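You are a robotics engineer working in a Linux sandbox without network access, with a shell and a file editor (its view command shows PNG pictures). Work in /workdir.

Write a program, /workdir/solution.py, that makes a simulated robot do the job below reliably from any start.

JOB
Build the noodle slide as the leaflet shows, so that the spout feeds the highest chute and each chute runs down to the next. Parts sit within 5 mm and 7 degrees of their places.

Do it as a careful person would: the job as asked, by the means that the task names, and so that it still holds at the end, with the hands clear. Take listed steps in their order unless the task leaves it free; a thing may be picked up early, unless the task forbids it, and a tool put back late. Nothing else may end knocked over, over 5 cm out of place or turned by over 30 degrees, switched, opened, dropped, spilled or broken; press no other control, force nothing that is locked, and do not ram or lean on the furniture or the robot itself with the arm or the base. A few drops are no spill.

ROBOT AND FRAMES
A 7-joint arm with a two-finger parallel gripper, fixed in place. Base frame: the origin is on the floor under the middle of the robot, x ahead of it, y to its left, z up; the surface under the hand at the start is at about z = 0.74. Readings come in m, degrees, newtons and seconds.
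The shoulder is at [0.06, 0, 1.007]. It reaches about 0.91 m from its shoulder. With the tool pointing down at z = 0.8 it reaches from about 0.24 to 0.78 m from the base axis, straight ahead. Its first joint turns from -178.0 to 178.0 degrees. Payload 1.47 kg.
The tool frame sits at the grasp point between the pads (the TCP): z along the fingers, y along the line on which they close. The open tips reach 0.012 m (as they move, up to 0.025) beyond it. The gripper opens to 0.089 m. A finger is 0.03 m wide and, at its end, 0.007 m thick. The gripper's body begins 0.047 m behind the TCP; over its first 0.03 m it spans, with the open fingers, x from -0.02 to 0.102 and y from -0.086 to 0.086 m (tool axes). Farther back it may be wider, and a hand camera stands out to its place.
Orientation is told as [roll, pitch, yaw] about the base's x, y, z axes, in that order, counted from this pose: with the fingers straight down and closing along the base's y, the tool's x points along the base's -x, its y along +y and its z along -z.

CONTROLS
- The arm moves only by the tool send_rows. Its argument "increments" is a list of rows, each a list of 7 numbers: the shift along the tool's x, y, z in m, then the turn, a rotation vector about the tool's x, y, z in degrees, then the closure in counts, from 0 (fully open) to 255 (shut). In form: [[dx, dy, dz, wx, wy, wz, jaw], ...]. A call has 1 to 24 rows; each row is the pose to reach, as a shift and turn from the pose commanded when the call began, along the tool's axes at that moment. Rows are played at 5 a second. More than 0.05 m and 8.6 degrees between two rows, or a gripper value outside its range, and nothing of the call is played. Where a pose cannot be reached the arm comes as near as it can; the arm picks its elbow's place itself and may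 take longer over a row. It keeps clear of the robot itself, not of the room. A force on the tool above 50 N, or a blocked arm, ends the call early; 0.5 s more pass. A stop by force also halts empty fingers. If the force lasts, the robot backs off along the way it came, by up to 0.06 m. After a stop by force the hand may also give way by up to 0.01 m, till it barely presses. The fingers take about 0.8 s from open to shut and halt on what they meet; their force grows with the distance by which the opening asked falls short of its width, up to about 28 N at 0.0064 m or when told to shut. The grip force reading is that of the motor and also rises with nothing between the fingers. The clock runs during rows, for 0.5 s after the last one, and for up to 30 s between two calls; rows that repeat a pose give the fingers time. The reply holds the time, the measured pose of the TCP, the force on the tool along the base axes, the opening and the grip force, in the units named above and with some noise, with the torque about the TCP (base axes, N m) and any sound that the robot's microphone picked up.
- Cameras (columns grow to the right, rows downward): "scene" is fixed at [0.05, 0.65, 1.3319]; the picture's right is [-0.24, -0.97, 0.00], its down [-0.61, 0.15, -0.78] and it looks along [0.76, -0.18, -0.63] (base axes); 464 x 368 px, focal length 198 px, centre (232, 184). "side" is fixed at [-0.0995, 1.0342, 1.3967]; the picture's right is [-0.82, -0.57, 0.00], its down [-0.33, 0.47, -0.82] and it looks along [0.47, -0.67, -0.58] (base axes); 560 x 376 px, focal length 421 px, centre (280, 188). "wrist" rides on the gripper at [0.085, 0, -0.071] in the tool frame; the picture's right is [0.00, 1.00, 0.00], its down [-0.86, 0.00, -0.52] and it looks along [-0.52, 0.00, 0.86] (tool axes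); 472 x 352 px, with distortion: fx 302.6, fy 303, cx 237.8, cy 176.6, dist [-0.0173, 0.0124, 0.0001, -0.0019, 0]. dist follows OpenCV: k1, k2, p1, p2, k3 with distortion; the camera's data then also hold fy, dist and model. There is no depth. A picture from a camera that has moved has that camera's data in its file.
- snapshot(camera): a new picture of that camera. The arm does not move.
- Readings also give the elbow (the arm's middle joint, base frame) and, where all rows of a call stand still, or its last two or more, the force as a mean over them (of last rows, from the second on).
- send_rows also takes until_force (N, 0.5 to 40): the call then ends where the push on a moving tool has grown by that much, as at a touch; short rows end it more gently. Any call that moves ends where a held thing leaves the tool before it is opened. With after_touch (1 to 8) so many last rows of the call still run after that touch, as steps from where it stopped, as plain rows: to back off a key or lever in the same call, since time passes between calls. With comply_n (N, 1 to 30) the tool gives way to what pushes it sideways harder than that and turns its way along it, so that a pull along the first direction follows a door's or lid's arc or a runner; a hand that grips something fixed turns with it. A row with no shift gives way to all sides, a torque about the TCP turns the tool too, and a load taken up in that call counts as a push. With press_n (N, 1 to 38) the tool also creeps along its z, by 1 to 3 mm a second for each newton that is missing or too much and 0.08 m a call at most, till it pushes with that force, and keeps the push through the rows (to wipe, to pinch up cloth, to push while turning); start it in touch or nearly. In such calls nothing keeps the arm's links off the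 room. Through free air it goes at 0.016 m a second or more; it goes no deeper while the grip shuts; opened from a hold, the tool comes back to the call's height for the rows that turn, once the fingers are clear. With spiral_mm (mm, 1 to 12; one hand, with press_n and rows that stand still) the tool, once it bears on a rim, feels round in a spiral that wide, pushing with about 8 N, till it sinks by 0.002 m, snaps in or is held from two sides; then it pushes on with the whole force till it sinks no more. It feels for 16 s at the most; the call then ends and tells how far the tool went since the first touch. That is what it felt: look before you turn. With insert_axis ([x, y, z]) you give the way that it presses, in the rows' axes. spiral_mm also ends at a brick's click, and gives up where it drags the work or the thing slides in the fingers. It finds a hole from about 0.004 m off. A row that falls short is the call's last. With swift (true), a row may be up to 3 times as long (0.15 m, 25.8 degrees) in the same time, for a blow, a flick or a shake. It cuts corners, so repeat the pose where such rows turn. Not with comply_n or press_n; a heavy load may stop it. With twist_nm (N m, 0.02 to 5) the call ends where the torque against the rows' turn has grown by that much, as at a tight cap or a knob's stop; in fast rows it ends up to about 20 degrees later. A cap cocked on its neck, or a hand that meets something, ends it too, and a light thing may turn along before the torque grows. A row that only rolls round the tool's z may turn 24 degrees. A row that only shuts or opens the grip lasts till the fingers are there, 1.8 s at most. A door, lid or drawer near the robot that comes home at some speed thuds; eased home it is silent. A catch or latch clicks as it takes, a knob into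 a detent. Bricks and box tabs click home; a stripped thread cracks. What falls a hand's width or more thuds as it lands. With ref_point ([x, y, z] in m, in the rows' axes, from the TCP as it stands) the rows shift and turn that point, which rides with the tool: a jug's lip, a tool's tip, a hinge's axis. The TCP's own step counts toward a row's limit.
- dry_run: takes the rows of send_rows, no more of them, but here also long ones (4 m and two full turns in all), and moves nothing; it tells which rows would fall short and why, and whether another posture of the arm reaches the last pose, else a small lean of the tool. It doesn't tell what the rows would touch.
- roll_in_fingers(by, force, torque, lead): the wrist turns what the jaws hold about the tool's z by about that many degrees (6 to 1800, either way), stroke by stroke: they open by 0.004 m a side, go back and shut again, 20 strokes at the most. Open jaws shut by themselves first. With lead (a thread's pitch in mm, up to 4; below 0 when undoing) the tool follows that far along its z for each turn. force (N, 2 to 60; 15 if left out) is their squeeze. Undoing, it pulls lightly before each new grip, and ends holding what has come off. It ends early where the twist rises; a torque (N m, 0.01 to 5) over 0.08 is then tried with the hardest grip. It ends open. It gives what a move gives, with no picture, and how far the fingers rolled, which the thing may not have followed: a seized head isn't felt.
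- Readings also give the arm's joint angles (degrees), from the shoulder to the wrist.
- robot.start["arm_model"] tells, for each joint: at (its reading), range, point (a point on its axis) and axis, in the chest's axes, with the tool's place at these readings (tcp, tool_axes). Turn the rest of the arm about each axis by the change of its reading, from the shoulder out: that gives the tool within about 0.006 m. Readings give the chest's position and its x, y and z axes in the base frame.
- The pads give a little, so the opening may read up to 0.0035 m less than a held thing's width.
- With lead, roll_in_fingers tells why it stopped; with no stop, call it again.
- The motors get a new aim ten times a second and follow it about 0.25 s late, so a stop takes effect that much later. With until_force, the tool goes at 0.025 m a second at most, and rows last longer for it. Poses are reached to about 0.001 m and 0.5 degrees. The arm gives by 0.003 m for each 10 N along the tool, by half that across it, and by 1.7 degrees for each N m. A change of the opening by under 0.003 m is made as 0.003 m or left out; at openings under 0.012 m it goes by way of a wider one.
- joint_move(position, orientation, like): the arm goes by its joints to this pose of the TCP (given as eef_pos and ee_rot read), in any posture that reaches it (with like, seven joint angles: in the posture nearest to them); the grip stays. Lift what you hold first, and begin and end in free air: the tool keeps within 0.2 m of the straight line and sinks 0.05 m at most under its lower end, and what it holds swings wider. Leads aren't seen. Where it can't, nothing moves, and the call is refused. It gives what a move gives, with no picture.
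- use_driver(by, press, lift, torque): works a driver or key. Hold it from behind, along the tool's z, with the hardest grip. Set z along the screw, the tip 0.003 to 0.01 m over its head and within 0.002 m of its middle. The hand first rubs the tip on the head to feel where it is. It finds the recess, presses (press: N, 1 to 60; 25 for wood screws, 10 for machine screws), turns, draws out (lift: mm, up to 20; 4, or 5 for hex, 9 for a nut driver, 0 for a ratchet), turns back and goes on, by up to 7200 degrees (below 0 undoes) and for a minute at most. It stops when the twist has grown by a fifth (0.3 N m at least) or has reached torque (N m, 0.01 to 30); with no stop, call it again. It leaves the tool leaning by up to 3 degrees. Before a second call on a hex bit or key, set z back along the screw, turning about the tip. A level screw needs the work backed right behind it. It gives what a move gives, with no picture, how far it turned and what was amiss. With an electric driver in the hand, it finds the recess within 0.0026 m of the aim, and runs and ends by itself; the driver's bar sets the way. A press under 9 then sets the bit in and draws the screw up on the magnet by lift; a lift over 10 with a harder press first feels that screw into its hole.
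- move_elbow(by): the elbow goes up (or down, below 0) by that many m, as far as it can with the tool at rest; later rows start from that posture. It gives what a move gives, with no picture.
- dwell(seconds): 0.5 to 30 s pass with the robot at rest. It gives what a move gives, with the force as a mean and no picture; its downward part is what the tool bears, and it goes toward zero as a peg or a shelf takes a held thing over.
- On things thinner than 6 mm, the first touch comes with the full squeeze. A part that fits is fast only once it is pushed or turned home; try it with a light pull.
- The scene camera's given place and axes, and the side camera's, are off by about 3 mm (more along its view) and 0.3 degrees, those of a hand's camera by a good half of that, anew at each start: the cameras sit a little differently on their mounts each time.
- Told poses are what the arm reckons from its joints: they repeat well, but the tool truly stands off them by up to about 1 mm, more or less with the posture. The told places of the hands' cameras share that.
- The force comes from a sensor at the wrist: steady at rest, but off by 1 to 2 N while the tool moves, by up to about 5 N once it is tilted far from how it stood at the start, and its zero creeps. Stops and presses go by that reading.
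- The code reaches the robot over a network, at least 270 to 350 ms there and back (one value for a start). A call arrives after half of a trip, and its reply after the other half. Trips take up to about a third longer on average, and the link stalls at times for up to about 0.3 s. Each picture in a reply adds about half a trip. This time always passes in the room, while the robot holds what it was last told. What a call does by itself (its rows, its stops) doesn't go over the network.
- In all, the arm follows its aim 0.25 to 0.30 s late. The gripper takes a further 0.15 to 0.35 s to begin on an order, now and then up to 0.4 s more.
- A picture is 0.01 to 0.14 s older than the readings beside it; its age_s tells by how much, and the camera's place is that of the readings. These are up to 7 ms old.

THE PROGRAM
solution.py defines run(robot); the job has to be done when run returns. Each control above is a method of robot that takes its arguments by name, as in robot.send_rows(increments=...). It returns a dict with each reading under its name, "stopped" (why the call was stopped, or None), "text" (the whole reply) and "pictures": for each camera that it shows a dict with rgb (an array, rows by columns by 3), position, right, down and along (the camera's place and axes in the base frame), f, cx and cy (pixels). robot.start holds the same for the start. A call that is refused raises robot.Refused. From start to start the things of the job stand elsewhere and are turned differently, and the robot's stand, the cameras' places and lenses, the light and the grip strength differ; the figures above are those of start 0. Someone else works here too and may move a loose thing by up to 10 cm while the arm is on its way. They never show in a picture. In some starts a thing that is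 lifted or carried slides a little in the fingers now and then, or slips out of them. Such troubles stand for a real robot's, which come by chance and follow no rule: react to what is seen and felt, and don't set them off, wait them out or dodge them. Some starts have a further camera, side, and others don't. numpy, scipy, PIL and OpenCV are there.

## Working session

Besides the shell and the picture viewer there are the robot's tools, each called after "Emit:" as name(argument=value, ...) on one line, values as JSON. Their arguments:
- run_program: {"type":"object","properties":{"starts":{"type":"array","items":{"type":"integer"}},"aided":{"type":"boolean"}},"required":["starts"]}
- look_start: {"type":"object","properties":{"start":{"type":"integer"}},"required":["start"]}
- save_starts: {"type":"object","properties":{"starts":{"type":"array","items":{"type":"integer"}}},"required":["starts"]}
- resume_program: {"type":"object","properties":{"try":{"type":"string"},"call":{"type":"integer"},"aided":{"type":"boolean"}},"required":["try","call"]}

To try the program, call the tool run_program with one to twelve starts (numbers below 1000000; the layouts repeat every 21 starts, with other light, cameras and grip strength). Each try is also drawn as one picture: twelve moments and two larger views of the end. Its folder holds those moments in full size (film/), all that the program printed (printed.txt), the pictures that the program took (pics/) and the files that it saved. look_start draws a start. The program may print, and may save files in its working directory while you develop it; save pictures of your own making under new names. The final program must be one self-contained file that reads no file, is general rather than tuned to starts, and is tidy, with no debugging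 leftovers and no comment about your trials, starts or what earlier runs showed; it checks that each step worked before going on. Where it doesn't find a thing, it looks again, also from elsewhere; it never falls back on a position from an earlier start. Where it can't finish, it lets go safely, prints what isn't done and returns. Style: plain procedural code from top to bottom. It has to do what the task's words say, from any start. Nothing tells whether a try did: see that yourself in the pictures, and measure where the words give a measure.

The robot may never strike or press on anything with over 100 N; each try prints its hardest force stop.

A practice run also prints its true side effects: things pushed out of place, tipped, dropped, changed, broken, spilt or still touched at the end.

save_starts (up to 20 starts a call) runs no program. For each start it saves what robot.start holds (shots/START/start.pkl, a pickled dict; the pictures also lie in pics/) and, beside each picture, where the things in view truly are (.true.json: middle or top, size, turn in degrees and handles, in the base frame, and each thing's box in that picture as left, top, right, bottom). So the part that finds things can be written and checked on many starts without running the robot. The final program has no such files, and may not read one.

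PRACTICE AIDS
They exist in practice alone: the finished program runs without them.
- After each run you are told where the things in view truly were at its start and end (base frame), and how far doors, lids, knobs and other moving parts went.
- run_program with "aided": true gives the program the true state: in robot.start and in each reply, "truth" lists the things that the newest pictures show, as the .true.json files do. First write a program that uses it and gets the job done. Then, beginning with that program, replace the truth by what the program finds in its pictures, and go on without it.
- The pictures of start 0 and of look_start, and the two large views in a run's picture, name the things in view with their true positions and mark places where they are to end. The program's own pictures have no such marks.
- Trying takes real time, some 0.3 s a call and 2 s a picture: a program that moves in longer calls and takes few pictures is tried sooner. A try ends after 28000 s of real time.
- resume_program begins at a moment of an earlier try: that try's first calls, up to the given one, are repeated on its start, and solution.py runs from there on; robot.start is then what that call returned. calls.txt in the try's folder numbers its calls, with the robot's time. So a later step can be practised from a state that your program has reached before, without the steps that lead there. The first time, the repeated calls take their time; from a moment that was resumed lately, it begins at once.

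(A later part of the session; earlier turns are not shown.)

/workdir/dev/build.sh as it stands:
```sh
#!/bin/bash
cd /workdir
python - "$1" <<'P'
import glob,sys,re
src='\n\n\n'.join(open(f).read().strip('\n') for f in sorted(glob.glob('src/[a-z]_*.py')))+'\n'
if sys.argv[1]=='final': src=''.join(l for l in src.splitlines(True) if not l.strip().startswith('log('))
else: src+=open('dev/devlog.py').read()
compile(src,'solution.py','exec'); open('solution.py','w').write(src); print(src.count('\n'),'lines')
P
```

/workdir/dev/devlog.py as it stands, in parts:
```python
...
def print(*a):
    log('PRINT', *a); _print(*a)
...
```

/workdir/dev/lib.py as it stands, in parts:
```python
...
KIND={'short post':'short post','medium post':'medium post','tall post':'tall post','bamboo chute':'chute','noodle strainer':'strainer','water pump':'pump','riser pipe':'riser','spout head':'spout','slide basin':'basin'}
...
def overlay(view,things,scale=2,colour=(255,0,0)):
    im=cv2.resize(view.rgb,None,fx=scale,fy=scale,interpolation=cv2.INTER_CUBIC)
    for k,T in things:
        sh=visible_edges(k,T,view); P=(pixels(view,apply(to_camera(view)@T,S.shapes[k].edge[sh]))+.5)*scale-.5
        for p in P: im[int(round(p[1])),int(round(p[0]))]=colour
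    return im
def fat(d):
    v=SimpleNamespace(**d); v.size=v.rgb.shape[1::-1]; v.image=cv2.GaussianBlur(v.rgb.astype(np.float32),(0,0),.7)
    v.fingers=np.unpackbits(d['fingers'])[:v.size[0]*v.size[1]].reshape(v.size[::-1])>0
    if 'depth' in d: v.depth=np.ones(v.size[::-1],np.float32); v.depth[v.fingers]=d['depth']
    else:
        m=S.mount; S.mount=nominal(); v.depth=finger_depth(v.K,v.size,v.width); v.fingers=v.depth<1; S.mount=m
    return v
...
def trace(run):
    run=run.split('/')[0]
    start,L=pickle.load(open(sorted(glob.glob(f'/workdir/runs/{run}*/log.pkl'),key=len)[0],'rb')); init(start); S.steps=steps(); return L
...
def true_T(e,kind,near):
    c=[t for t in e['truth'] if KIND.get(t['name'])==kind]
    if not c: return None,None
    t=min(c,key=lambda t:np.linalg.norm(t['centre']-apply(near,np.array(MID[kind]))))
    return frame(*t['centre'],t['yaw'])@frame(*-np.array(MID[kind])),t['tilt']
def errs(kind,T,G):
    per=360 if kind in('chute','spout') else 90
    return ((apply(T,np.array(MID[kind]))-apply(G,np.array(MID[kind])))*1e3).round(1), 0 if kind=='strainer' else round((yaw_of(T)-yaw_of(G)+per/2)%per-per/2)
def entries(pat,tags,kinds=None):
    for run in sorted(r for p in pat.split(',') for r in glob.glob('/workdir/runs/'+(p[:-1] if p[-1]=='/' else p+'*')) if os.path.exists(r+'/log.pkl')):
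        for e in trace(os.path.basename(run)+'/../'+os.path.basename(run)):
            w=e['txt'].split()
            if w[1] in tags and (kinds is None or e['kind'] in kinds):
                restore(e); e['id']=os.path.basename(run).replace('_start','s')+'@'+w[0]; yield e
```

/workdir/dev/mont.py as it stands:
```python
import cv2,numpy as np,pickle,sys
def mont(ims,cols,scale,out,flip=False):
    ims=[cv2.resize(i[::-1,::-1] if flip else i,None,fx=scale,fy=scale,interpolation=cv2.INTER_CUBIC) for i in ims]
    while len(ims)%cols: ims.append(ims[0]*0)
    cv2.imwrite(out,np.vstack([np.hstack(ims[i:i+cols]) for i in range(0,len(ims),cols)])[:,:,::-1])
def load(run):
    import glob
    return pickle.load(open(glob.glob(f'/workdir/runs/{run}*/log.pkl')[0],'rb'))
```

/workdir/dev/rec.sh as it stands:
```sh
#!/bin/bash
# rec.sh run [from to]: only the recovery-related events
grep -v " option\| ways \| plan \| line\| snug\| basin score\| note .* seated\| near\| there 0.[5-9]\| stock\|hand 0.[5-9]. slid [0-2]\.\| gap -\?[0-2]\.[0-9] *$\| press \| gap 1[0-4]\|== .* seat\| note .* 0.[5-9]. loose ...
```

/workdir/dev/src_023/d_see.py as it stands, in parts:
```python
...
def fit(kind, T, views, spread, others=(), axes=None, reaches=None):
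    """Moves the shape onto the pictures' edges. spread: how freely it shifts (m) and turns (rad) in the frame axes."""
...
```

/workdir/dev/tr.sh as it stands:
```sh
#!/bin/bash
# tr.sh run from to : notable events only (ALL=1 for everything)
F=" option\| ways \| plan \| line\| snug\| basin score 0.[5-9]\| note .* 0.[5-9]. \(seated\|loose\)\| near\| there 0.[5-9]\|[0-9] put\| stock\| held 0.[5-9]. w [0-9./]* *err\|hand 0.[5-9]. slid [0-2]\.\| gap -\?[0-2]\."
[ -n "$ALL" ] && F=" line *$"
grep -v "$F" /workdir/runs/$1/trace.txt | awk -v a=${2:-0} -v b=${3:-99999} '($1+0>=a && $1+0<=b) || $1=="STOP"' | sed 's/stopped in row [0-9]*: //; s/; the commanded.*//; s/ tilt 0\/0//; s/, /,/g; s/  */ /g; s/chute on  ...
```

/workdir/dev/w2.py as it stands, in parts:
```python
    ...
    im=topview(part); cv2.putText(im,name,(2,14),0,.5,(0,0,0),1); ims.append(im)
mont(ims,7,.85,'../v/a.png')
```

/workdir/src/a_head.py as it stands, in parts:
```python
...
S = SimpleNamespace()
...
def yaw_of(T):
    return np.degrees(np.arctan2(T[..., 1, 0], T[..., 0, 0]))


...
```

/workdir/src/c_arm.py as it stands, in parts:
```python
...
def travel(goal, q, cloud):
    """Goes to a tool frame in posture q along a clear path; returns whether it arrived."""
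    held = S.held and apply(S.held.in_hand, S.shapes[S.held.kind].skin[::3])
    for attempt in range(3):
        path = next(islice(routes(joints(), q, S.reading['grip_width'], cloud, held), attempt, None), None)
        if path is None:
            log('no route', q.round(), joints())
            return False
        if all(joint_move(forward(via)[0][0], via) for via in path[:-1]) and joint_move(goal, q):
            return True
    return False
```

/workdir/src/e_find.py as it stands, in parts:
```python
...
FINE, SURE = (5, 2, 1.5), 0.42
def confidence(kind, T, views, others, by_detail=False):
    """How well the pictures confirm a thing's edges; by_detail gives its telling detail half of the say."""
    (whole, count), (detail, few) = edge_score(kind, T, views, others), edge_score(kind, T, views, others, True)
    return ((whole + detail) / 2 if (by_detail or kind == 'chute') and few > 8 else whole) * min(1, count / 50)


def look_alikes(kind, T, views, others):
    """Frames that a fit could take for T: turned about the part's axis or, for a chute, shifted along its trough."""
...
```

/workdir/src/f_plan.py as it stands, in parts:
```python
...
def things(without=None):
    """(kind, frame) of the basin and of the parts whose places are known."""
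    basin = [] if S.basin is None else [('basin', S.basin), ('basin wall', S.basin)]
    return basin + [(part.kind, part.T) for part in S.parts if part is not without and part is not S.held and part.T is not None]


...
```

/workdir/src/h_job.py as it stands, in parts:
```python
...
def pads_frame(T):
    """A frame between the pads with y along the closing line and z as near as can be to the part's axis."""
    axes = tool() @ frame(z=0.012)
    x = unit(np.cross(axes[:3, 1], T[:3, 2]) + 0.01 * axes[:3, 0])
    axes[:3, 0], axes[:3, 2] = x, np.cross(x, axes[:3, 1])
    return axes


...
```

```bash
cd /workdir/dev; cat > w7.py <<'E'
from lib import *
for run in sorted(glob.glob('/workdir/runs/02[235]_*')):
    L=trace(os.path.basename(run)); out=[]; on=False
    for e in L:
        w=e['txt'].split()
        if w[1]=='==' and w[2]=='spout': on=True; out=[]
        if on and w[1] in('held','hand','press','put','gap','end'):
            t={KIND.get(t['name']):t['yaw'] for t in e['truth']}; b=t.get('basin',yaw_of(e['basin']))
            r=lambda k,p:'%.0f'%((t[k]-b+p/2)%p-p/2) if k in t else '?'
            if w[1]=='press': out.append('P'+w[2]+w[3])
            elif w[1]=='gap': out.append('g'+w[2])
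            else: out.append('%s(%s;r%s p%s e%s)'%(w[1][:4],r('spout',360) if w[1]!='held' else '',r('riser',90),r('pump',90),w[w.index('yaw')+1] if 'yaw' in w else ''))
    print(run[-2:],' '.join(out)[:260])
E
python w7.py
```

```text
42 held(;r0 p0 e15) hand(-15;r0 p0 e15) g12.4 P0.0:12.1 P3.5:11.6 P-7.0:12.1 P10.5:11.1 P-14.0:12.4 hand(-22;r-4 p-1 e15) hand(-15;r-4 p-1 e15) g12.1 P0.0:12.0 P3.5:11.4 P-7.0:12.1 P10.5:11.0 P-14.0:12.4 hand(-22;r-3 p-1 e15) hand(-15;r-3 p-1 e15) g13.8 P0.0:13.6
43 held(;r0 p0 e0) hand(0;r0 p0 e0) g13.8 P0.0:13.4 P3.5:13.4 P-7.0:13.7 P10.5:13.7 P-14.0:13.7 hand(-6;r0 p0 e-1) hand(0;r0 p0 e0) g-0.2 hand(0;r0 p0 e-0) put(0;r0 p0 e-0) end(0;r0 p0 e)
44 held(;r1 p1 e-0) hand(0;r1 p1 e0) g-0.4 hand(0;r1 p1 e0) put(0;r1 p1 e-0) end(0;r1 p1 e)
45 held(;r1 p0 e0) end(36;r1 p-0 e)
46 held(;r0 p0 e-1) hand(0;r0 p0 e-0) g0.3 hand(0;r0 p0 e-0) put(0;r0 p0 e-0) end(0;r0 p0 e)
47 held(;r0 p0 e0) hand(0;r0 p0 e0) g-0.7 hand(0;r0 p0 e-0) put(0;r0 p0 e0) end(0;r0 p0 e)
48 end(-92;r-5 p-0 e)
49 held(;r-1 p0 e-0) hand(0;r-1 p0 e0) g-0.2 hand(0;r-1 p0 e0) put(0;r-1 p0 e0) end(0;r-1 p0 e)
50 held(;r1 p0 e-0) hand(0;r1 p0 e-0) g-0.6 hand(0;r0 p0 e0) put(0;r0 p0 e0) end(0;r0 p0 e)
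51 held(;r-2 p-1 e0) hand(0;r-2 p-1 e-0) g-0.3 hand(0;r-2 p-1 e-0) put(0;r-1 p-1 e-0) end(0;r-1 p-1 e)
52 held(;r1 p0 e-0) hand(0;r1 p0 e1) g-0.1 hand(0;r1 p0 e0) put(0;r1 p0 e0) end(0;r1 p0 e)
53 held(;r0 p0 e10) hand(-10;r0 p0 e11) g11.4 P0.0:11.2 P3.5:10.8 P-7.0:11.2 P10.5:-0.5 hand(-4;r-3 p-1 e11) put(-4;r-3 p-1 e4) end(-4;r-3 p-1 e)
54 
55 held(;r-0 p-0 e-0) hand(0;r0 p0 e0) g-0.1 hand(0;r0 p0 e0) put(0;r0 p0 e-0) end(0;r0 p0 e)
56 held(;r0 p0 e-0) end(-57;r-0 p-0 e)
57 end(-131;r1 p-0 e)
58 held(;r-0 p-0 e-0) hand(0;r0 p0 e0) g-0.4 hand(0;r0 p0 e0) put(0;r0 p0 e0) end(0;r0 p0 e)
59 held(;r1 p0 e-0) hand(0;r1 p0 e-0) g0.0 hand(0;r1 p0 e0) put(0;r1 p0 e-0) end(0;r1 p0 e)
40 held(;r-2 p0 e-0) hand(0;r-2 p0 e-0) g-0.4 hand(0;r-2 p0 e-0) put(0;r-2 p0 e-0) end(0;r-2 p0 e)
```

```bash
cd /workdir/dev; cat > w8.py <<'E'
from lib import *
out=[]
for e in entries('021,022,023,025',('held',),('spout',)):
    v=fat(e['view']); T=e['T']; G,t=true_T(e,'spout',T); others=things(S.held); axes=pads_frame(T)
    sp=[0.003, 0.0015, 0.001, 0.005, 0.005, 0.12]
    alt=fit('spout',look_alikes('spout',T,[v],others)[0],[v],sp,others,axes,FINE)
    out.append('%s %s %.2f -> %s %.2f'%(e['id'],errs('spout',T,G)[1],confidence('spout',T,[v],others,True),errs('spout',alt,G)[1],confidence('spout',alt,[v],others,True)))
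print(' | '.join(out))
E
python w8.py
```

```text
021s23@784 0 0.76 -> 0 0.77 | 021s26@229 0 0.73 -> 0 0.74 | 021s27@778 0 0.77 -> 0 0.77 | 021s29@562 0 0.78 -> -1 0.78 | 021s34@299 0 0.79 -> 0 0.79 | 021s35@143 0 0.81 -> 0 0.81 | 022s42@711 15 0.67 -> 14 0.66 | 022s43@601 0 0.76 -> 0 0.76 | 022s44@551 0 0.62 -> 0 0.63 | 022s45@702 0 0.70 -> 0 0.70 | 022s46@711 -1 0.71 -> 0 0.73 | 022s47@672 0 0.73 -> 0 0.73 | 022s49@635 0 0.69 -> 0 0.74 | 022s50@594 0 0.78 -> 0 0.79 | 022s51@672 0 0.75 -> 0 0.75 | 022s52@580 0 0.76 -> 0 0.76 | 022s53@589 10 0.74 -> 28 0.76 | 023s55@1033 0 0.77 -> 0 0.78 | 023s55@1138 1 0.79 -> 1 0.81 | 023s55@1183 0 0.65 -> 0 0.65 | 023s55@1234 0 0.74 -> 0 0.75 | 023s56@1445 0 0.73 -> 0 0.75 | 023s57@690 1 0.72 -> 1 0.73 | 023s58@1358 0 0.75 -> 0 0.75 | 023s58@1451 0 0.55 -> 0 0.56 | 023s58@1489 -1 0.60 -> 0 0.77 | 023s58@1529 1 0.81 -> 1 0.82 | 023s58@1567 0 0.67 -> 0 0.68 | 023s58@1607 -1 0.69 -> -1 0.69 | 023s58@1657 0 0.72 -> 0 0.73 | 023s59@1110 0 0.78 -> 0 0.78 | 023s59@1185 0 0.77 -> 0 0.78 | 025s40@971 0 0.67 -> 0 0.67 | 025s40@1063 0 0.71 -> 0 0.74
```

```bash
cd /workdir/dev; cat > w9.py <<'E'
from lib import *
ims=[]
for e in entries('022_start42/,022_start53/,022_start43/',('held','hand'),('spout',)):
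    if e['id'] in ('022s42@711','022s53@589') or (e['txt'].split()[1]=='hand' and len(ims) in (1,3,4,5)):
        v=fat(e['view']); im=overlay(v,[('spout',e['T'])],1); cv2.putText(im,e['id'],(5,20),0,.6,(255,0,0),2); ims.append(im)
mont(ims[:6],3,1,'../v/a.png')
E
python w9.py
```

```text
(no output)
```

View /workdir/v/a.png

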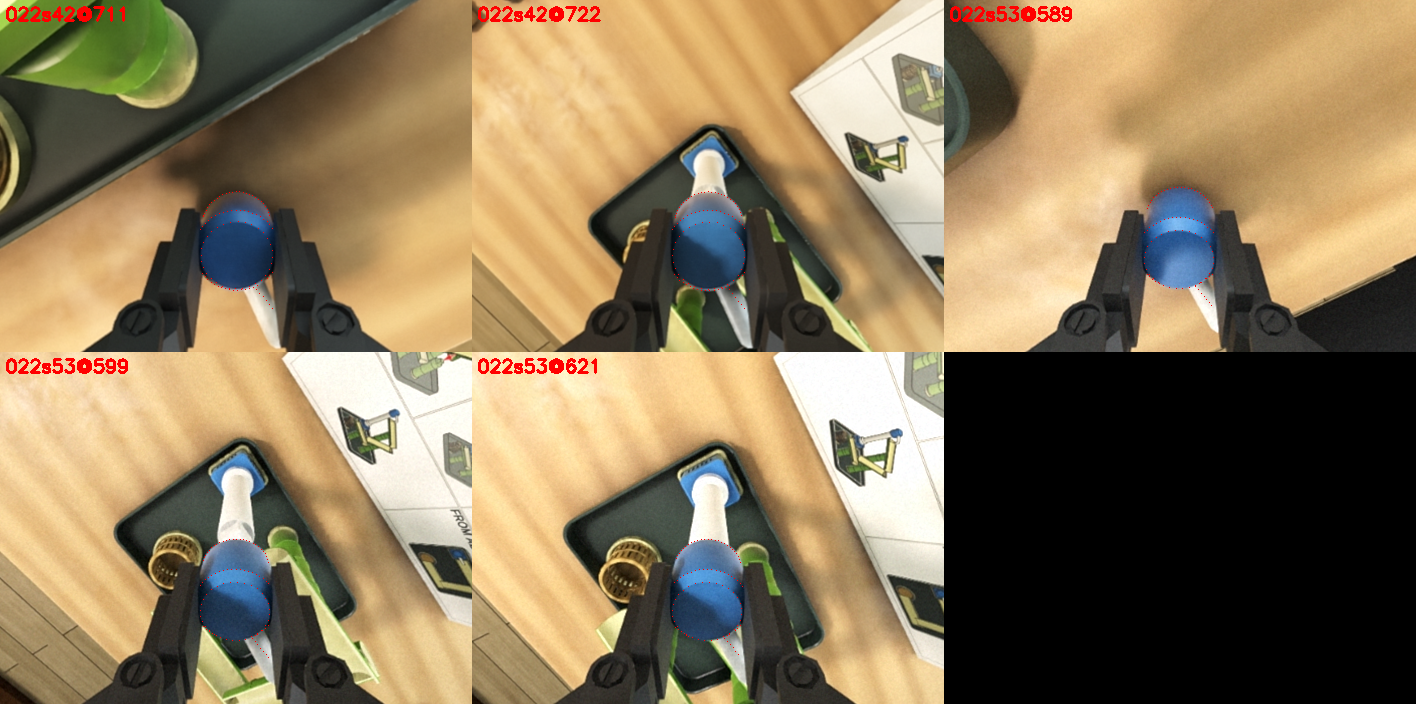

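```bash
cd /workdir; dev/build.sh dev; cat > dev/verdict.py <<'E'
import sys,glob,os
from lib import *
def verdict(L):
    tr={}
    truth=L[-1]['truth']
    return truth
for run in sorted(r for p in sys.argv[1].split(',') for r in glob.glob('/workdir/runs/'+p+'*')):
    t=open(run+'/trace.txt').read().splitlines()
    print(run[-6:].split('t')[-1], t[-1].split()[0], '|'.join(l.strip().replace('PRINT ','').replace('the ','')[:44] for l in t if 'PRINT' in l or 'STOP' in l or 'no route' in l or 'drag' in l or 'refused 0' in l)[:600])
E
```

```text
1739 lines
```

Emit:
run_program(starts=[60,61,62,63,64,65,66,67,68,69,70,71], aided=true)

```text
start 60: the program ran to its end; ended at 629 s after 347 calls; force stops 0; side effects: none; picture: runs/027_start60/film.png
truly, at the start (base frame, m): short post middle [0.349, 0.458, 0.772], turned -36.0 degrees; bamboo chute middle [0.395, 0.688, 0.766], turned 88.0 degrees; medium post middle [0.568, 0.223, 0.794], turned -121.0 degrees; bamboo chute middle [0.461, 0.701, 0.766], turned -92.0 degrees; tall post middle [0.667, 0.105, 0.815], turned -169.0 degrees; bamboo chute middle [0.547, 0.702, 0.766], turned -76.0 degrees; noodle strainer middle [0.313, 0.642, 0.764], turned -25.0 degrees; water pump middle [0.387, 0.181, 0.767], turned 112.0 degrees; riser pipe middle [0.286, 0.337, 0.823], turned -174.0 degrees; spout head middle [0.404, 0.095, 0.756], turned 157.0 degrees; plate hoop middle [0.33, -0.015, 0.776], turned -180.0 degrees; slide basin middle [0.495, 0.425, 0.755], turned -90.0 degrees; plate hoop middle [0.382, -0.015, 0.776], turned -180.0 degrees; plate hoop middle [0.434, -0.015, 0.776], turned -180.0 degrees; plate hoop middle [0.486, -0.015, 0.776], turned -180.0 degrees
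truly, at the end (base frame, m): short post middle [0.427, 0.395, 0.785], turned 0.0 degrees; bamboo chute middle [0.427, 0.395, 0.829], turned 90.0 degrees; medium post middle [0.505, 0.345, 0.806], turned -89.0 degrees; bamboo chute middle [0.506, 0.345, 0.872], turned -180.0 degrees; tall post middle [0.56, 0.425, 0.828], turned -89.0 degrees; bamboo chute middle [0.56, 0.427, 0.915], turned -90.0 degrees; noodle strainer middle [0.436, 0.485, 0.771], turned -26.0 degrees; water pump middle [0.56, 0.526, 0.774], turned 0.0 degrees; riser pipe middle [0.56, 0.526, 0.87], turned -180.0 degrees; spout head middle [0.559, 0.508, 0.955], turned -90.0 degrees; slide basin middle [0.495, 0.425, 0.755], turned -90.0 degrees; leaflet middle [0.758, 0.421, 0.873], turned -99.0 degrees
the noodle slide is built
cpu 100

start 61: the program ran to its end; ended at 1813 s after 818 calls; force stops 0; side effects: none; picture: runs/027_start61/film.png
truly, at the start (base frame, m): short post middle [0.42, 0.071, 0.772], turned 133.0 degrees; bamboo chute middle [0.431, 0.601, 0.766], turned 77.0 degrees; medium post middle [0.548, 0.113, 0.794], turned 20.0 degrees; bamboo chute middle [0.568, 0.646, 0.766], turned 96.0 degrees; tall post middle [0.642, 0.173, 0.815], turned -160.0 degrees; bamboo chute middle [0.671, 0.619, 0.766], turned 121.0 degrees; noodle strainer middle [0.424, 0.37, 0.764], turned 177.0 degrees; water pump middle [0.405, 0.175, 0.767], turned -92.0 degrees; riser pipe middle [0.559, 0.199, 0.823], turned 98.0 degrees; spout head middle [0.418, 0.272, 0.756], turned 120.0 degrees; plate hoop middle [0.43, -0.065, 0.776], turned -180.0 degrees; plate hoop middle [0.482, -0.065, 0.776], turned -180.0 degrees; plate hoop middle [0.534, -0.065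, 0.776], turned -180.0 degrees; slide basin middle [0.595, 0.375, 0.755], turned -90.0 degrees; plate hoop middle [0.586, -0.065, 0.776], turned -180.0 degrees
truly, at the end (base frame, m): short post middle [0.527, 0.345, 0.785], turned -180.0 degrees; bamboo chute middle [0.527, 0.344, 0.829], turned 90.0 degrees; medium post middle [0.605, 0.295, 0.806], turned -1.0 degrees; bamboo chute middle [0.606, 0.295, 0.872], turned -180.0 degrees; tall post middle [0.66, 0.375, 0.828], turned 90.0 degrees; bamboo chute middle [0.706, 0.655, 0.758], turned 126.0 degrees; noodle strainer middle [0.536, 0.435, 0.771], turned -179.0 degrees; water pump middle [0.66, 0.476, 0.774], turned 0.0 degrees; riser pipe middle [0.559, 0.199, 0.823], turned 98.0 degrees; spout head middle [0.418, 0.272, 0.756], turned 120.0 degrees; slide basin middle [0.595, 0.375, 0.755], turned -90.0 degrees; plate hoop middle [0.586, -0.065, 0.776], turned -180.0 degrees; plate hoop middle [0.534, -0.065, 0.776], turned -180.0 degrees; plate hoop middle [0.638, -0.065, 0.776], turned -180.0 degrees; plate hoop middle [0.482, -0.065, 0.776], turned -180.0 degrees; plate hoop middle [0.69, -0.065, 0.776], turned -180.0 degrees
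no way to put down the chute
the part slipped out of the fingers
no way to take the chute
no way to take the chute
no way to take the chute
no way to take the chute
no chute in sight
no chute in sight
no chute in sight
no chute in sight
no chute in sight
not done: chute on the tall post, riser, spout
cpu 535

start 62: the program ran to its end; ended at 627 s after 359 calls; force stops 0; side effects: none; picture: runs/027_start62/film.png
truly, at the start (base frame, m): short post middle [0.571, 0.02, 0.772], turned -83.0 degrees; bamboo chute middle [0.367, 0.634, 0.766], turned 87.0 degrees; medium post middle [0.561, 0.098, 0.794], turned 24.0 degrees; bamboo chute middle [0.46, 0.646, 0.766], turned -83.0 degrees; tall post middle [0.327, 0.108, 0.815], turned 180.0 degrees; bamboo chute middle [0.645, 0.648, 0.766], turned 176.0 degrees; noodle strainer middle [0.299, 0.474, 0.764], turned 23.0 degrees; water pump middle [0.479, 0.125, 0.767], turned -177.0 degrees; riser pipe middle [0.401, 0.169, 0.823], turned -80.0 degrees; spout head middle [0.319, 0.181, 0.756], turned 122.0 degrees; slide basin middle [0.495, 0.375, 0.755], turned -90.0 degrees; plain divider middle [0.304, 0.842, 0.759], turned -90.0 degrees
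truly, at the end (base frame, m): short post middle [0.427, 0.345, 0.785], turned 0.0 degrees; bamboo chute middle [0.427, 0.344, 0.829], turned 90.0 degrees; medium post middle [0.505, 0.295, 0.806], turned 89.0 degrees; bamboo chute middle [0.506, 0.295, 0.872], turned -180.0 degrees; tall post middle [0.56, 0.375, 0.828], turned 179.0 degrees; bamboo chute middle [0.56, 0.376, 0.915], turned -90.0 degrees; noodle strainer middle [0.437, 0.435, 0.771], turned 25.0 degrees; water pump middle [0.56, 0.476, 0.774], turned 180.0 degrees; riser pipe middle [0.559, 0.476, 0.87], turned 179.0 degrees; spout head middle [0.559, 0.458, 0.955], turned -90.0 degrees; slide basin middle [0.495, 0.375, 0.755], turned -90.0 degrees; leaflet middle [0.782, 0.361, 0.873], turned -83.0 degrees
the noodle slide is built
cpu 103

start 63: the program ran to its end; ended at 1525 s after 769 calls; force stops 0; side effects: drainer hoop5 tipped; drainer hoop5 was pushed out of place; picture: runs/027_start63/film.png
truly, at the start (base frame, m): short post middle [0.636, 0.111, 0.772], turned -49.0 degrees; bamboo chute middle [0.325, 0.698, 0.766], turned -62.0 degrees; medium post middle [0.337, 0.078, 0.794], turned 129.0 degrees; bamboo chute middle [0.482, 0.619, 0.766], turned -7.0 degrees; tall post middle [0.513, 0.139, 0.815], turned 102.0 degrees; bamboo chute middle [0.55, 0.718, 0.766], turned -21.0 degrees; noodle strainer middle [0.332, 0.206, 0.764], turned -155.0 degrees; water pump middle [0.51, 0.217, 0.767], turned -139.0 degrees; riser pipe middle [0.438, 0.118, 0.823], turned 2.0 degrees; spout head middle [0.332, 0.4, 0.756], turned -176.0 degrees; plate hoop middle [0.486, -0.015, 0.776], turned -180.0 degrees; plate hoop middle [0.434, -0.015, 0.776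], turned -180.0 degrees; plate hoop middle [0.538, -0.015, 0.776], turned -180.0 degrees; plate hoop middle [0.382, -0.015, 0.776], turned -180.0 degrees; plate hoop middle [0.59, -0.015, 0.776], turned -180.0 degrees; plate hoop middle [0.33, -0.015, 0.776], turned -180.0 degrees
truly, at the end (base frame, m): short post middle [0.427, 0.395, 0.785], turned -90.0 degrees; bamboo chute middle [0.427, 0.394, 0.829], turned 90.0 degrees; medium post middle [0.505, 0.345, 0.806], turned -180.0 degrees; bamboo chute middle [0.506, 0.345, 0.872], turned 180.0 degrees; tall post middle [0.56, 0.425, 0.828], turned -179.0 degrees; bamboo chute middle [0.56, 0.426, 0.915], turned -90.0 degrees; noodle strainer middle [0.438, 0.485, 0.771], turned -62.0 degrees; water pump middle [0.559, 0.527, 0.774], turned 0.0 degrees; riser pipe middle [0.559, 0.527, 0.87], turned 91.0 degrees; spout head middle [0.559, 0.508, 0.955], turned -90.0 degrees; slide basin middle [0.495, 0.425, 0.755], turned -90.0 degrees; leaflet middle [0.787, 0.324, 0.873], turned -88.0 degrees
the part slipped out of the fingers
the part slipped out of the fingers
the arm was stopped: the held thing left the tool; the commanded pose is now the measured one
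the chute did not stay in its place
the chute is not where it was
the noodle slide is built
cpu 294

start 64: the program ran to its end; ended at 678 s after 379 calls; force stops 0; side effects: none; picture: runs/027_start64/film.png
truly, at the start (base frame, m): short post middle [0.637, 0.361, 0.772], turned -99.0 degrees; bamboo chute middle [0.383, 0.617, 0.766], turned -92.0 degrees; medium post middle [0.34, 0.242, 0.794], turned 119.0 degrees; bamboo chute middle [0.314, 0.595, 0.766], turned -86.0 degrees; tall post middle [0.325, 0.1, 0.815], turned -66.0 degrees; bamboo chute middle [0.529, 0.615, 0.766], turned 169.0 degrees; noodle strainer middle [0.335, 0.342, 0.764], turned 119.0 degrees; water pump middle [0.544, 0.056, 0.767], turned -69.0 degrees; riser pipe middle [0.605, 0.166, 0.823], turned -83.0 degrees; spout head middle [0.332, 0.177, 0.756], turned 4.0 degrees; slide basin middle [0.495, 0.375, 0.755], turned -90.0 degrees
truly, at the end (base frame, m): short post middle [0.427, 0.345, 0.785], turned -90.0 degrees; bamboo chute middle [0.506, 0.295, 0.872], turned 180.0 degrees; medium post middle [0.505, 0.295, 0.806], turned 89.0 degrees; bamboo chute middle [0.427, 0.344, 0.829], turned 90.0 degrees; tall post middle [0.56, 0.375, 0.828], turned -90.0 degrees; bamboo chute middle [0.559, 0.376, 0.915], turned -90.0 degrees; noodle strainer middle [0.436, 0.435, 0.771], turned 27.0 degrees; water pump middle [0.559, 0.477, 0.774], turned -90.0 degrees; riser pipe middle [0.559, 0.477, 0.87], turned 180.0 degrees; spout head middle [0.559, 0.459, 0.955], turned -90.0 degrees; leaflet middle [0.785, 0.359, 0.873], turned -92.0 degrees; slide basin middle [0.495, 0.375, 0.755], turned -90.0 degrees; plate hoop middle [0.59, -0.065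, 0.776], turned -180.0 degrees; plate hoop middle [0.538, -0.065, 0.776], turned -180.0 degrees
the pump is not where it was
the noodle slide is built
cpu 119

start 65: the program ran to its end; ended at 625 s after 348 calls; force stops 0; side effects: none; picture: runs/027_start65/film.png
truly, at the start (base frame, m): short post middle [0.284, -0.098, 0.772], turned -41.0 degrees; bamboo chute middle [0.606, 0.172, 0.766], turned 13.0 degrees; medium post middle [0.486, -0.272, 0.794], turned 118.0 degrees; bamboo chute middle [0.764, 0.147, 0.766], turned -114.0 degrees; tall post middle [0.519, -0.377, 0.815], turned 94.0 degrees; bamboo chute middle [0.877, 0.053, 0.766], turned 154.0 degrees; noodle strainer middle [0.515, 0.086, 0.764], turned -160.0 degrees; water pump middle [0.357, -0.125, 0.767], turned -5.0 degrees; riser pipe middle [0.407, -0.327, 0.823], turned -177.0 degrees; spout head middle [0.444, 0.021, 0.756], turned -51.0 degrees
truly, at the end (base frame, m): short post middle [0.546, -0.058, 0.785], turned -45.0 degrees; bamboo chute middle [0.546, -0.059, 0.829], turned 45.0 degrees; medium post middle [0.566, -0.149, 0.806], turned 135.0 degrees; bamboo chute middle [0.566, -0.15, 0.872], turned 135.0 degrees; tall post middle [0.661, -0.131, 0.828], turned 136.0 degrees; bamboo chute middle [0.662, -0.13, 0.915], turned -135.0 degrees; noodle strainer middle [0.616, -0.001, 0.771], turned 112.0 degrees; water pump middle [0.733, -0.059, 0.774], turned -45.0 degrees; riser pipe middle [0.733, -0.059, 0.87], turned -45.0 degrees; spout head middle [0.72, -0.072, 0.955], turned -135.0 degrees; slide basin middle [0.615, -0.085, 0.755], turned -135.0 degrees; leaflet middle [0.802, -0.289, 0.873], turned -130.0 degrees; chopstick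 case middle [0.907, 0.284, 0.751], turned -135.0 degrees; long divider middle [0.861, 0.329, 0.759], turned -135.0 degrees
the noodle slide is built
cpu 99

start 66: the program ran to its end; ended at 798 s after 426 calls; force stops 0; side effects: none; picture: runs/027_start66/film.png
truly, at the start (base frame, m): short post middle [0.412, 0.152, 0.772], turned -108.0 degrees; bamboo chute middle [0.349, 0.66, 0.766], turned -101.0 degrees; medium post middle [0.333, 0.243, 0.794], turned -138.0 degrees; bamboo chute middle [0.425, 0.671, 0.766], turned -90.0 degrees; tall post middle [0.49, 0.145, 0.815], turned 3.0 degrees; bamboo chute middle [0.583, 0.676, 0.766], turned 16.0 degrees; noodle strainer middle [0.252, 0.632, 0.764], turned -113.0 degrees; water pump middle [0.244, 0.157, 0.767], turned 152.0 degrees; riser pipe middle [0.252, 0.225, 0.823], turned -127.0 degrees; spout head middle [0.251, 0.438, 0.756], turned -57.0 degrees; slide basin middle [0.445, 0.425, 0.755], turned -90.0 degrees; leaflet middle [0.719, 0.358, 0.873], turned -96.0 degrees; plate hoop middle [0.436, -0.015, 0.776], turned 180.0 degrees; plate hoop middle [0.384, -0.015, 0.776], turned 180.0 degrees; plate hoop middle [0.488, -0.015, 0.776], turned 180.0 degrees; plate hoop middle [0.332, -0.015, 0.776], turned 180.0 degrees
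truly, at the end (base frame, m): short post middle [0.377, 0.395, 0.785], turned -90.0 degrees; bamboo chute middle [0.377, 0.393, 0.829], turned 90.0 degrees; medium post middle [0.455, 0.345, 0.806], turned -180.0 degrees; bamboo chute middle [0.456, 0.345, 0.872], turned -180.0 degrees; tall post middle [0.51, 0.425, 0.828], turned -1.0 degrees; bamboo chute middle [0.51, 0.426, 0.915], turned -91.0 degrees; noodle strainer middle [0.388, 0.485, 0.771], turned -114.0 degrees; water pump middle [0.509, 0.526, 0.774], turned -180.0 degrees; riser pipe middle [0.509, 0.527, 0.87], turned 90.0 degrees; spout head middle [0.51, 0.509, 0.955], turned -90.0 degrees; slide basin middle [0.445, 0.425, 0.755], turned -90.0 degrees; leaflet middle [0.719, 0.358, 0.873], turned -96.0 degrees
the part slipped out of the fingers
the noodle slide is built
cpu 130

start 67: the program ran to its end; ended at 1005 s after 553 calls; force stops 0; side effects: none; picture: runs/027_start67/film.png
truly, at the start (base frame, m): short post middle [0.692, 0.202, 0.772], turned -28.0 degrees; bamboo chute middle [0.315, 0.699, 0.766], turned -116.0 degrees; medium post middle [0.648, 0.134, 0.794], turned -153.0 degrees; bamboo chute middle [0.446, 0.692, 0.766], turned -84.0 degrees; tall post middle [0.416, 0.22, 0.815], turned -40.0 degrees; bamboo chute middle [0.555, 0.669, 0.766], turned 56.0 degrees; noodle strainer middle [0.302, 0.393, 0.764], turned 8.0 degrees; water pump middle [0.344, 0.171, 0.767], turned 174.0 degrees; riser pipe middle [0.569, 0.1, 0.823], turned 100.0 degrees; spout head middle [0.299, 0.274, 0.756], turned 11.0 degrees; plate hoop middle [0.434, -0.015, 0.776], turned -180.0 degrees; plate hoop middle [0.382, -0.015, 0.776], turned -180.0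 degrees; plate hoop middle [0.486, -0.015, 0.776], turned -180.0 degrees; plate hoop middle [0.33, -0.015, 0.776], turned -180.0 degrees; plate hoop middle [0.538, -0.015, 0.776], turned -180.0 degrees; plate hoop middle [0.59, -0.015, 0.776], turned -180.0 degrees
truly, at the end (base frame, m): short post middle [0.428, 0.395, 0.785], turned 0.0 degrees; bamboo chute middle [0.428, 0.393, 0.829], turned 90.0 degrees; medium post middle [0.505, 0.345, 0.806], turned -90.0 degrees; bamboo chute middle [0.506, 0.345, 0.872], turned -180.0 degrees; tall post middle [0.56, 0.425, 0.828], turned -1.0 degrees; bamboo chute middle [0.56, 0.426, 0.915], turned -90.0 degrees; noodle strainer middle [0.438, 0.485, 0.771], turned 81.0 degrees; water pump middle [0.56, 0.526, 0.774], turned -180.0 degrees; riser pipe middle [0.56, 0.526, 0.87], turned -180.0 degrees; spout head middle [0.56, 0.508, 0.955], turned -90.0 degrees; slide basin middle [0.495, 0.425, 0.755], turned -90.0 degrees; leaflet middle [0.782, 0.524, 0.873], turned -91.0 degrees
the strainer is not where it was
the part slipped out of the fingers
the part slipped out of the fingers
the noodle slide is built
cpu 180

start 68: the program ran to its end; ended at 634 s after 360 calls; force stops 0; side effects: none; picture: runs/027_start68/film.png
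truly, at the start (base frame, m): short post middle [0.643, 0.02, 0.772], turned -109.0 degrees; bamboo chute middle [0.291, 0.388, 0.766], turned -64.0 degrees; medium post middle [0.457, 0.05, 0.794], turned -83.0 degrees; bamboo chute middle [0.468, 0.588, 0.766], turned -89.0 degrees; tall post middle [0.523, 0.092, 0.815], turned 153.0 degrees; bamboo chute middle [0.686, 0.552, 0.766], turned 178.0 degrees; noodle strainer middle [0.341, 0.124, 0.764], turned 47.0 degrees; water pump middle [0.335, 0.046, 0.767], turned -173.0 degrees; riser pipe middle [0.283, 0.264, 0.823], turned -80.0 degrees; spout head middle [0.333, 0.528, 0.756], turned -39.0 degrees; slide basin middle [0.495, 0.325, 0.755], turned -90.0 degrees; plate hoop middle [0.434, -0.115, 0.776], turned -180.0 degrees; plate hoop middle [0.486, -0.115, 0.776], turned -180.0 degrees; plate hoop middle [0.382, -0.115, 0.776], turned -180.0 degrees; plate hoop middle [0.538, -0.115, 0.776], turned -180.0 degrees; leaflet middle [0.734, 0.279, 0.873], turned -88.0 degrees
truly, at the end (base frame, m): short post middle [0.427, 0.295, 0.785], turned 0.0 degrees; bamboo chute middle [0.427, 0.294, 0.829], turned 90.0 degrees; medium post middle [0.505, 0.245, 0.806], turned -91.0 degrees; bamboo chute middle [0.506, 0.245, 0.872], turned 180.0 degrees; tall post middle [0.56, 0.325, 0.828], turned 179.0 degrees; bamboo chute middle [0.56, 0.326, 0.915], turned -90.0 degrees; noodle strainer middle [0.437, 0.386, 0.771], turned 137.0 degrees; water pump middle [0.559, 0.426, 0.774], turned 180.0 degrees; riser pipe middle [0.559, 0.427, 0.87], turned 0.0 degrees; spout head middle [0.56, 0.409, 0.955], turned -90.0 degrees; leaflet middle [0.734, 0.279, 0.873], turned -88.0 degrees; slide basin middle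 [0.495, 0.325, 0.755], turned -90.0 degrees
the noodle slide is built
cpu 101

start 69: the program ran to its end; ended at 694 s after 384 calls; force stops 0; side effects: none; picture: runs/027_start69/film.png
truly, at the start (base frame, m): short post middle [0.64, 0.051, 0.772], turned -168.0 degrees; bamboo chute middle [0.525, 0.641, 0.766], turned 110.0 degrees; medium post middle [0.655, 0.159, 0.794], turned -91.0 degrees; bamboo chute middle [0.415, 0.591, 0.766], turned 93.0 degrees; tall post middle [0.485, 0.193, 0.815], turned -33.0 degrees; bamboo chute middle [0.649, 0.628, 0.766], turned -84.0 degrees; noodle strainer middle [0.449, 0.119, 0.764], turned 27.0 degrees; water pump middle [0.438, 0.419, 0.767], turned -31.0 degrees; riser pipe middle [0.713, 0.077, 0.823], turned -94.0 degrees; spout head middle [0.45, 0.042, 0.756], turned -168.0 degrees; plate hoop middle [0.43, -0.065, 0.776], turned -180.0 degrees; plate hoop middle [0.482, -0.065, 0.776], turned -180.0 degrees; plate hoop middle [0.534, -0.065, 0.776], turned -180.0 degrees; plate hoop middle [0.586, -0.065, 0.776], turned -180.0 degrees; plate hoop middle [0.638, -0.065, 0.776], turned -180.0 degrees; peg tip middle [0.425, -0.19, 0.751], turned 90.0 degrees
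truly, at the end (base frame, m): short post middle [0.527, 0.345, 0.785], turned -89.0 degrees; bamboo chute middle [0.606, 0.295, 0.872], turned -180.0 degrees; medium post middle [0.605, 0.295, 0.806], turned -90.0 degrees; bamboo chute middle [0.527, 0.344, 0.829], turned 90.0 degrees; tall post middle [0.66, 0.376, 0.828], turned 90.0 degrees; bamboo chute middle [0.66, 0.377, 0.915], turned -90.0 degrees; noodle strainer middle [0.536, 0.434, 0.771], turned -61.0 degrees; water pump middle [0.659, 0.477, 0.774], turned 90.0 degrees; riser pipe middle [0.659, 0.477, 0.87], turned -88.0 degrees; spout head middle [0.659, 0.459, 0.955], turned -90.0 degrees; slide basin middle [0.595, 0.375, 0.755], turned -90.0 degrees; plate hoop middle [0.482, -0.065, 0.776], turned -180.0 degrees; plate hoop middle [0.534, -0.065, 0.776], turned -180.0 degrees; plate hoop middle [0.43, -0.065, 0.776], turned -180.0 degrees; plate hoop middle [0.586, -0.065, 0.776], turned -180.0 degrees
the noodle slide is built
cpu 110

start 70: the program ran to its end; ended at 699 s after 391 calls; force stops 0; side effects: none; picture: runs/027_start70/film.png
truly, at the start (base frame, m): short post middle [0.74, 0.076, 0.772], turned 57.0 degrees; bamboo chute middle [0.362, 0.619, 0.766], turned 107.0 degrees; medium post middle [0.628, 0.052, 0.794], turned -167.0 degrees; bamboo chute middle [0.525, 0.571, 0.766], turned -96.0 degrees; tall post middle [0.696, 0.162, 0.815], turned -60.0 degrees; bamboo chute middle [0.676, 0.569, 0.766], turned 102.0 degrees; noodle strainer middle [0.363, 0.484, 0.764], turned -35.0 degrees; water pump middle [0.431, 0.059, 0.767], turned 31.0 degrees; riser pipe middle [0.34, 0.06, 0.823], turned 33.0 degrees; spout head middle [0.379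, 0.385, 0.756], turned 67.0 degrees; plate hoop middle [0.432, -0.115, 0.776], turned -180.0 degrees; plate hoop middle [0.484, -0.115, 0.776], turned -180.0 degrees; plate hoop middle [0.38, -0.115, 0.776], turned -180.0 degrees; plate hoop middle [0.536, -0.115, 0.776], turned -180.0 degrees; plate hoop middle [0.588, -0.115, 0.776], turned -180.0 degrees; plate hoop middle [0.64, -0.115, 0.776], turned -180.0 degrees
truly, at the end (base frame, m): short post middle [0.477, 0.296, 0.785], turned 90.0 degrees; bamboo chute middle [0.477, 0.295, 0.829], turned 90.0 degrees; medium post middle [0.555, 0.245, 0.806], turned -180.0 degrees; bamboo chute middle [0.557, 0.245, 0.872], turned -180.0 degrees; tall post middle [0.61, 0.325, 0.828], turned -90.0 degrees; bamboo chute middle [0.61, 0.326, 0.915], turned -90.0 degrees; noodle strainer middle [0.486, 0.384, 0.771], turned -125.0 degrees; water pump middle [0.61, 0.426, 0.774], turned 90.0 degrees; riser pipe middle [0.609, 0.426, 0.87], turned -90.0 degrees; spout head middle [0.609, 0.407, 0.955], turned -90.0 degrees; slide basin middle [0.545, 0.325, 0.755], turned -90.0 degrees; leaflet middle [0.847, 0.411, 0.873], turned -87.0 degrees; plate hoop middle [0.588, -0.115, 0.776], turned -180.0 degrees; plate hoop middle [0.64, -0.115, 0.776], turned -180.0 degrees; plate hoop middle [0.536, -0.115, 0.776], turned -180.0 degrees; plate hoop middle [0.484, -0.115, 0.776], turned -180.0 degrees
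the noodle slide is built
cpu 109

start 71: the program ran to its end; ended at 648 s after 350 calls; force stops 0; side effects: none; picture: runs/027_start71/film.png
truly, at the start (base frame, m): short post middle [0.27, 0.395, 0.772], turned 90.0 degrees; bamboo chute middle [0.414, 0.53, 0.766], turned 161.0 degrees; medium post middle [0.31, 0.078, 0.794], turned -179.0 degrees; bamboo chute middle [0.286, 0.532, 0.766], turned 86.0 degrees; tall post middle [0.49, 0.038, 0.815], turned -123.0 degrees; bamboo chute middle [0.41, 0.651, 0.766], turned 7.0 degrees; noodle strainer middle [0.29, 0.152, 0.764], turned 3.0 degrees; water pump middle [0.249, 0.277, 0.767], turned 7.0 degrees; riser pipe middle [0.431, 0.101, 0.823], turned -75.0 degrees; spout head middle [0.208, 0.11, 0.756], turned -97.0 degrees; slide basin middle [0.445, 0.325, 0.755], turned -90.0 degrees; leaflet middle [0.738, 0.37, 0.873], turned -81.0 degrees
truly, at the end (base frame, m): short post middle [0.377, 0.295, 0.785], turned 90.0 degrees; bamboo chute middle [0.456, 0.245, 0.872], turned -180.0 degrees; medium post middle [0.455, 0.245, 0.806], turned -179.0 degrees; bamboo chute middle [0.376, 0.293, 0.829], turned 90.0 degrees; tall post middle [0.51, 0.325, 0.828], turned -91.0 degrees; bamboo chute middle [0.51, 0.326, 0.915], turned -90.0 degrees; noodle strainer middle [0.386, 0.385, 0.771], turned -85.0 degrees; water pump middle [0.51, 0.427, 0.774], turned 0.0 degrees; riser pipe middle [0.51, 0.427, 0.87], turned -90.0 degrees; spout head middle [0.51, 0.409, 0.955], turned -90.0 degrees; leaflet middle [0.738, 0.37, 0.873], turned -81.0 degrees; slide basin middle [0.445, 0.325, 0.755], turned -90.0 degrees
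the noodle slide is built
cpu 101
```

```bash
cd /workdir; dev/tr.sh 027_start61 430 760 | cut -c1-1800; echo; dev/rec.sh 027_start63 | cut -c1-3000; echo; dev/rec.sh 027_start66;  dev/rec.sh 027_start67; grep -c refused runs/027*/trace.txt | paste -sd' ' | sed 's/runs.027_start//g; s/.trace.txt//g'
```

```text
 440 hand 0.44 slid 10.4 err [-2,1,-1] yaw 1 tilt 5/9|440 PRINT no way to put down the chute|448 hand 0.57 slid 58.0 err [9,7,-27] yaw -9 tilt 20/7|460 hand 0.45 slid 56.5 err [5,3,-1] yaw 1 tilt 19/21|470 hand 0.57 slid 55.8 err [8,9,-26] yaw -9 tilt 19/7|475 gap 11.3 NO TOUCH|479 note chute 0.37 lost err [1,17,-3] yaw -15|512 == medium post seat 0.2 grip 0.0|572 == tall post move 17.0 grip 6.8|596 held 0.69 w 32.7/34.1 moved err [2,-1,0] yaw -0 tilt 2/2|STOP send_rows the held thing left the tool|598 PRINT the part slipped out of the fingers|658 PRINT no way to take the chute|719 PRINT no way to take the chute

 108 survey|244 gap 9.9 |545 put [-3,0,0] y-0|545 == tall post move 15.6 grip 7.4|577 the part slipped out of the fingers|610 note chute 0.68 [-1,1,0] y-0 t173/173|642 note chute 0.68 [0,0,0] y-0 t173/173|642 == medium post move 8.3 grip 0.0|714 == short post move 8.3 grip 0.0|766 == tall post move 8.1 grip 0.1|818 == short post move 43.2 grip 3.0|831 note chute 0.74 [0,1,0] y-0 t173/173|844 held 0.69 w 31.4/31.4 [0,0,0] y-0 t173/173|867 note chute 0.74 [0,0,0] y-0 t173/173|867 put [0,0,0] y-0 t173/173|902 hand 0.63 slid 7.7 [0,-1,0] y-1|1020 == tall post move 40.9 grip 3.0|1033 note chute 0.76 [0,0,0] y-0 t173/173|1046 held 0.73 w 31.4/31.6 [0,1,0] y-0 t173/173|1056 the part slipped out of the fingers|STOP joint_move the held thing left the tool|1058 the arm was stopped: the held thing left the tool|1087 note chute 0.66 [0,0,1] y0 t85/85|1123 note chute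 0.61 [1,-1,0] y0 t85/85|1123 == tall post move 42.1 grip 3.0|1136 note chute 0.66 [1,-1,-1] y0 t86/85|1149 held 0.64 w 42.9/43.6 [1,-1,-1] y0 t87/84|1167 note chute 0.70 [1,0,0] y-0 t86/85|1167 put [1,0,1] y-0 t86/85|1167 == tall post move 27.5 grip 4.0|1180 note chute 0.74 [1,-1,0] y0 t85/85|1193 held 0.80 w 3.5/3.8 [1,-1,0] y0 t85/85|1204 hand 0.66 slid 20.8 [3,-4,5] y-3 t26/1|1213 hand 0.69 slid 25.6 [-3,-1,5] y1 t34/25|1222 hand 0.69 slid 25.1 [1,-3,6] y-2 t33/14|1228 gap 3.1 |1234 note chute 0.30 lost [11,-20,-2] y19|1234 put|1234 the chute did not stay in its place|1293 note chute 0.22 lost [-66,-9,0] y177|1293 the chute is not where it was|1326 note chute 0.72 [-1,-2,0] y-0 t2/0|1524 the noodle slide is built|1524 end

 112 survey|160 put [-3,0,1] y24|STOP joint_move the held thing left the tool|191 the part slipped out of the fingers|300 there 0.47 [-1,1,0] y0|446 note chute 0.71 [-2,-3,0] y0|538 == tall post move 10.8 grip 4.4|577 hand 0.58 slid 8.6 [-1,0,-1] y-1 t4/4|627 hand 0.53 slid 16.6 [1,-1,-1] y-1 t8/13|632 hand 0.49 slid 1.1 [1,-2,-1] y-1 t0/9|705 hand 0.71 slid 3.3 [-1,0,0] y1 t2/0|712 hand 0.60 slid 6.9 [-1,-3,-1] y1 t3/1|798 the noodle slide is built|798 end
 63 note spout 0.71 [0,-2,3] y-0|63 note chute 0.73 [-1,-4,2] y0|63 note chute 0.68 [-1,-4,1] y0|63 note pump 0.65 [-1,-2,3] y-1|63 note strainer 0.61 [-1,-3,2] y-9|63 note riser 0.57 [-1,-1,3] y1|106 survey|115 note strainer 0.07 lost [-11,-106,2] y-7|115 the strainer is not where it was|146 note chute 0.65 [-1,-3,-2] y-0|146 note chute 0.69 [-1,0,-5] y-0|146 note chute 0.67 [-3,-1,-6] y0|146 note strainer 0.59 [-1,-3,-2] y14 t1/0|199 put [-3,-2,0] y9|234 hand 0.70 slid 3.7 [-2,-2,0] y-0 t1/1|273 held 0.56 w 30.8/32.4 moved [-1,2,-1] y-2 t2/0|336 hand 0.61 slid 4.3 [0,-2,0] y1|411 note chute 0.69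 [-2,-3,-1] y1|424 held 0.72 w 39.6/39.9 [-2,-3,-1] y0|472 held 0.70 w 39.9/39.9 [-3,-1,0] y0|477 refused 2 [ 46. 2. -2. 116. -27. 45. -121.] [ 54.2 52.9 4.7 40. 1|477 refused 1 [50. 27. 1. 78. -6. 56. 8.] [ 54.2 52.9 4.7 40. 14.5 66|477 refused 0 [52. 40. 3. 59. 4. 61. 72.] [ 54.2 52.9 4.7 40. 14.5 66|477 refused 2 [ 46. 2. -3. 117. -27. 43. -120.] [ 54.2 52.9 4.7 40. 1|477 refused 1 [50. 28. 1. 78. -6. 55. 8.] [ 54.2 52.9 4.7 40. 14.5 66|477 refused 0 [52. 40. 3. 59. 4. 61. 73.] [ 54.2 52.9 4.7 40. 14.5 66|477 refused 2 [50. 29. 1. 78. -8. 53. 11.] [ 54.2 52.9 4.7 40. 14.5 6|477 refused 1 [52. 41. 3. 59. 3. 60. 74.] [ 54.2 52.9 4.7 40. 14.5 66|510 put [-3,-1,0] y0|510 == tall post move 8.7 grip 2.4|522 note chute 0.70 [-3,-1,-2] y0|535 held 0.65 w 39.9/39.9 [-3,0,-1] y1|628 held 0.64 w 21.6/22.2 [-3,0,0] y0|679 held 0.77 w 31.3/32.0 [-3,-1,1] y-0|STOP joint_move the held thing left the tool|686 the part slipped out of the fingers|717 note spout 0.73 [0,-3,0] y-1 t96/95|748 note spout 0.66 [0,-2,0] y-1 t94/95|748 == spout move 24.7 grip 3.9|762 note spout 0.72 [0,0,2] y0 t95/95|774 held 0.59 w 28.4/31.8 [-1,0,1] y0 t95/95|STOP joint_move the held thing left the tool|782 the part slipped out of the fingers|809 note spout 0.72 [-1,-2,1] y0 t179/180|839 note spout 0.75 [-1,-2,1] y1 t179/180|839 == spout move 48.6 grip 3.0|851 note spout 0.79 [-3,-1,0] y1 t179/180|863 held 0.76 w 31.3/31.8 [-3,-1,0] y0 t179/180|885 note spout 0.72 [1,-1,1] y0 t95/95|885 put [1,-1,1] y0 t95/95|885 == spout move 30.4 grip 3.9|897 note spout 0.78 [-1,0,1] y1 t95/95|909 held 0.68 w 28.4/31.8 [-1,-1,2] y1 t95/95|1005 the noodle slide is built|1005 end
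60:0 61:0 62:1 63:0 64:3 65:0 66:0 67:8 68:0 69:0 70:0 71:0
```

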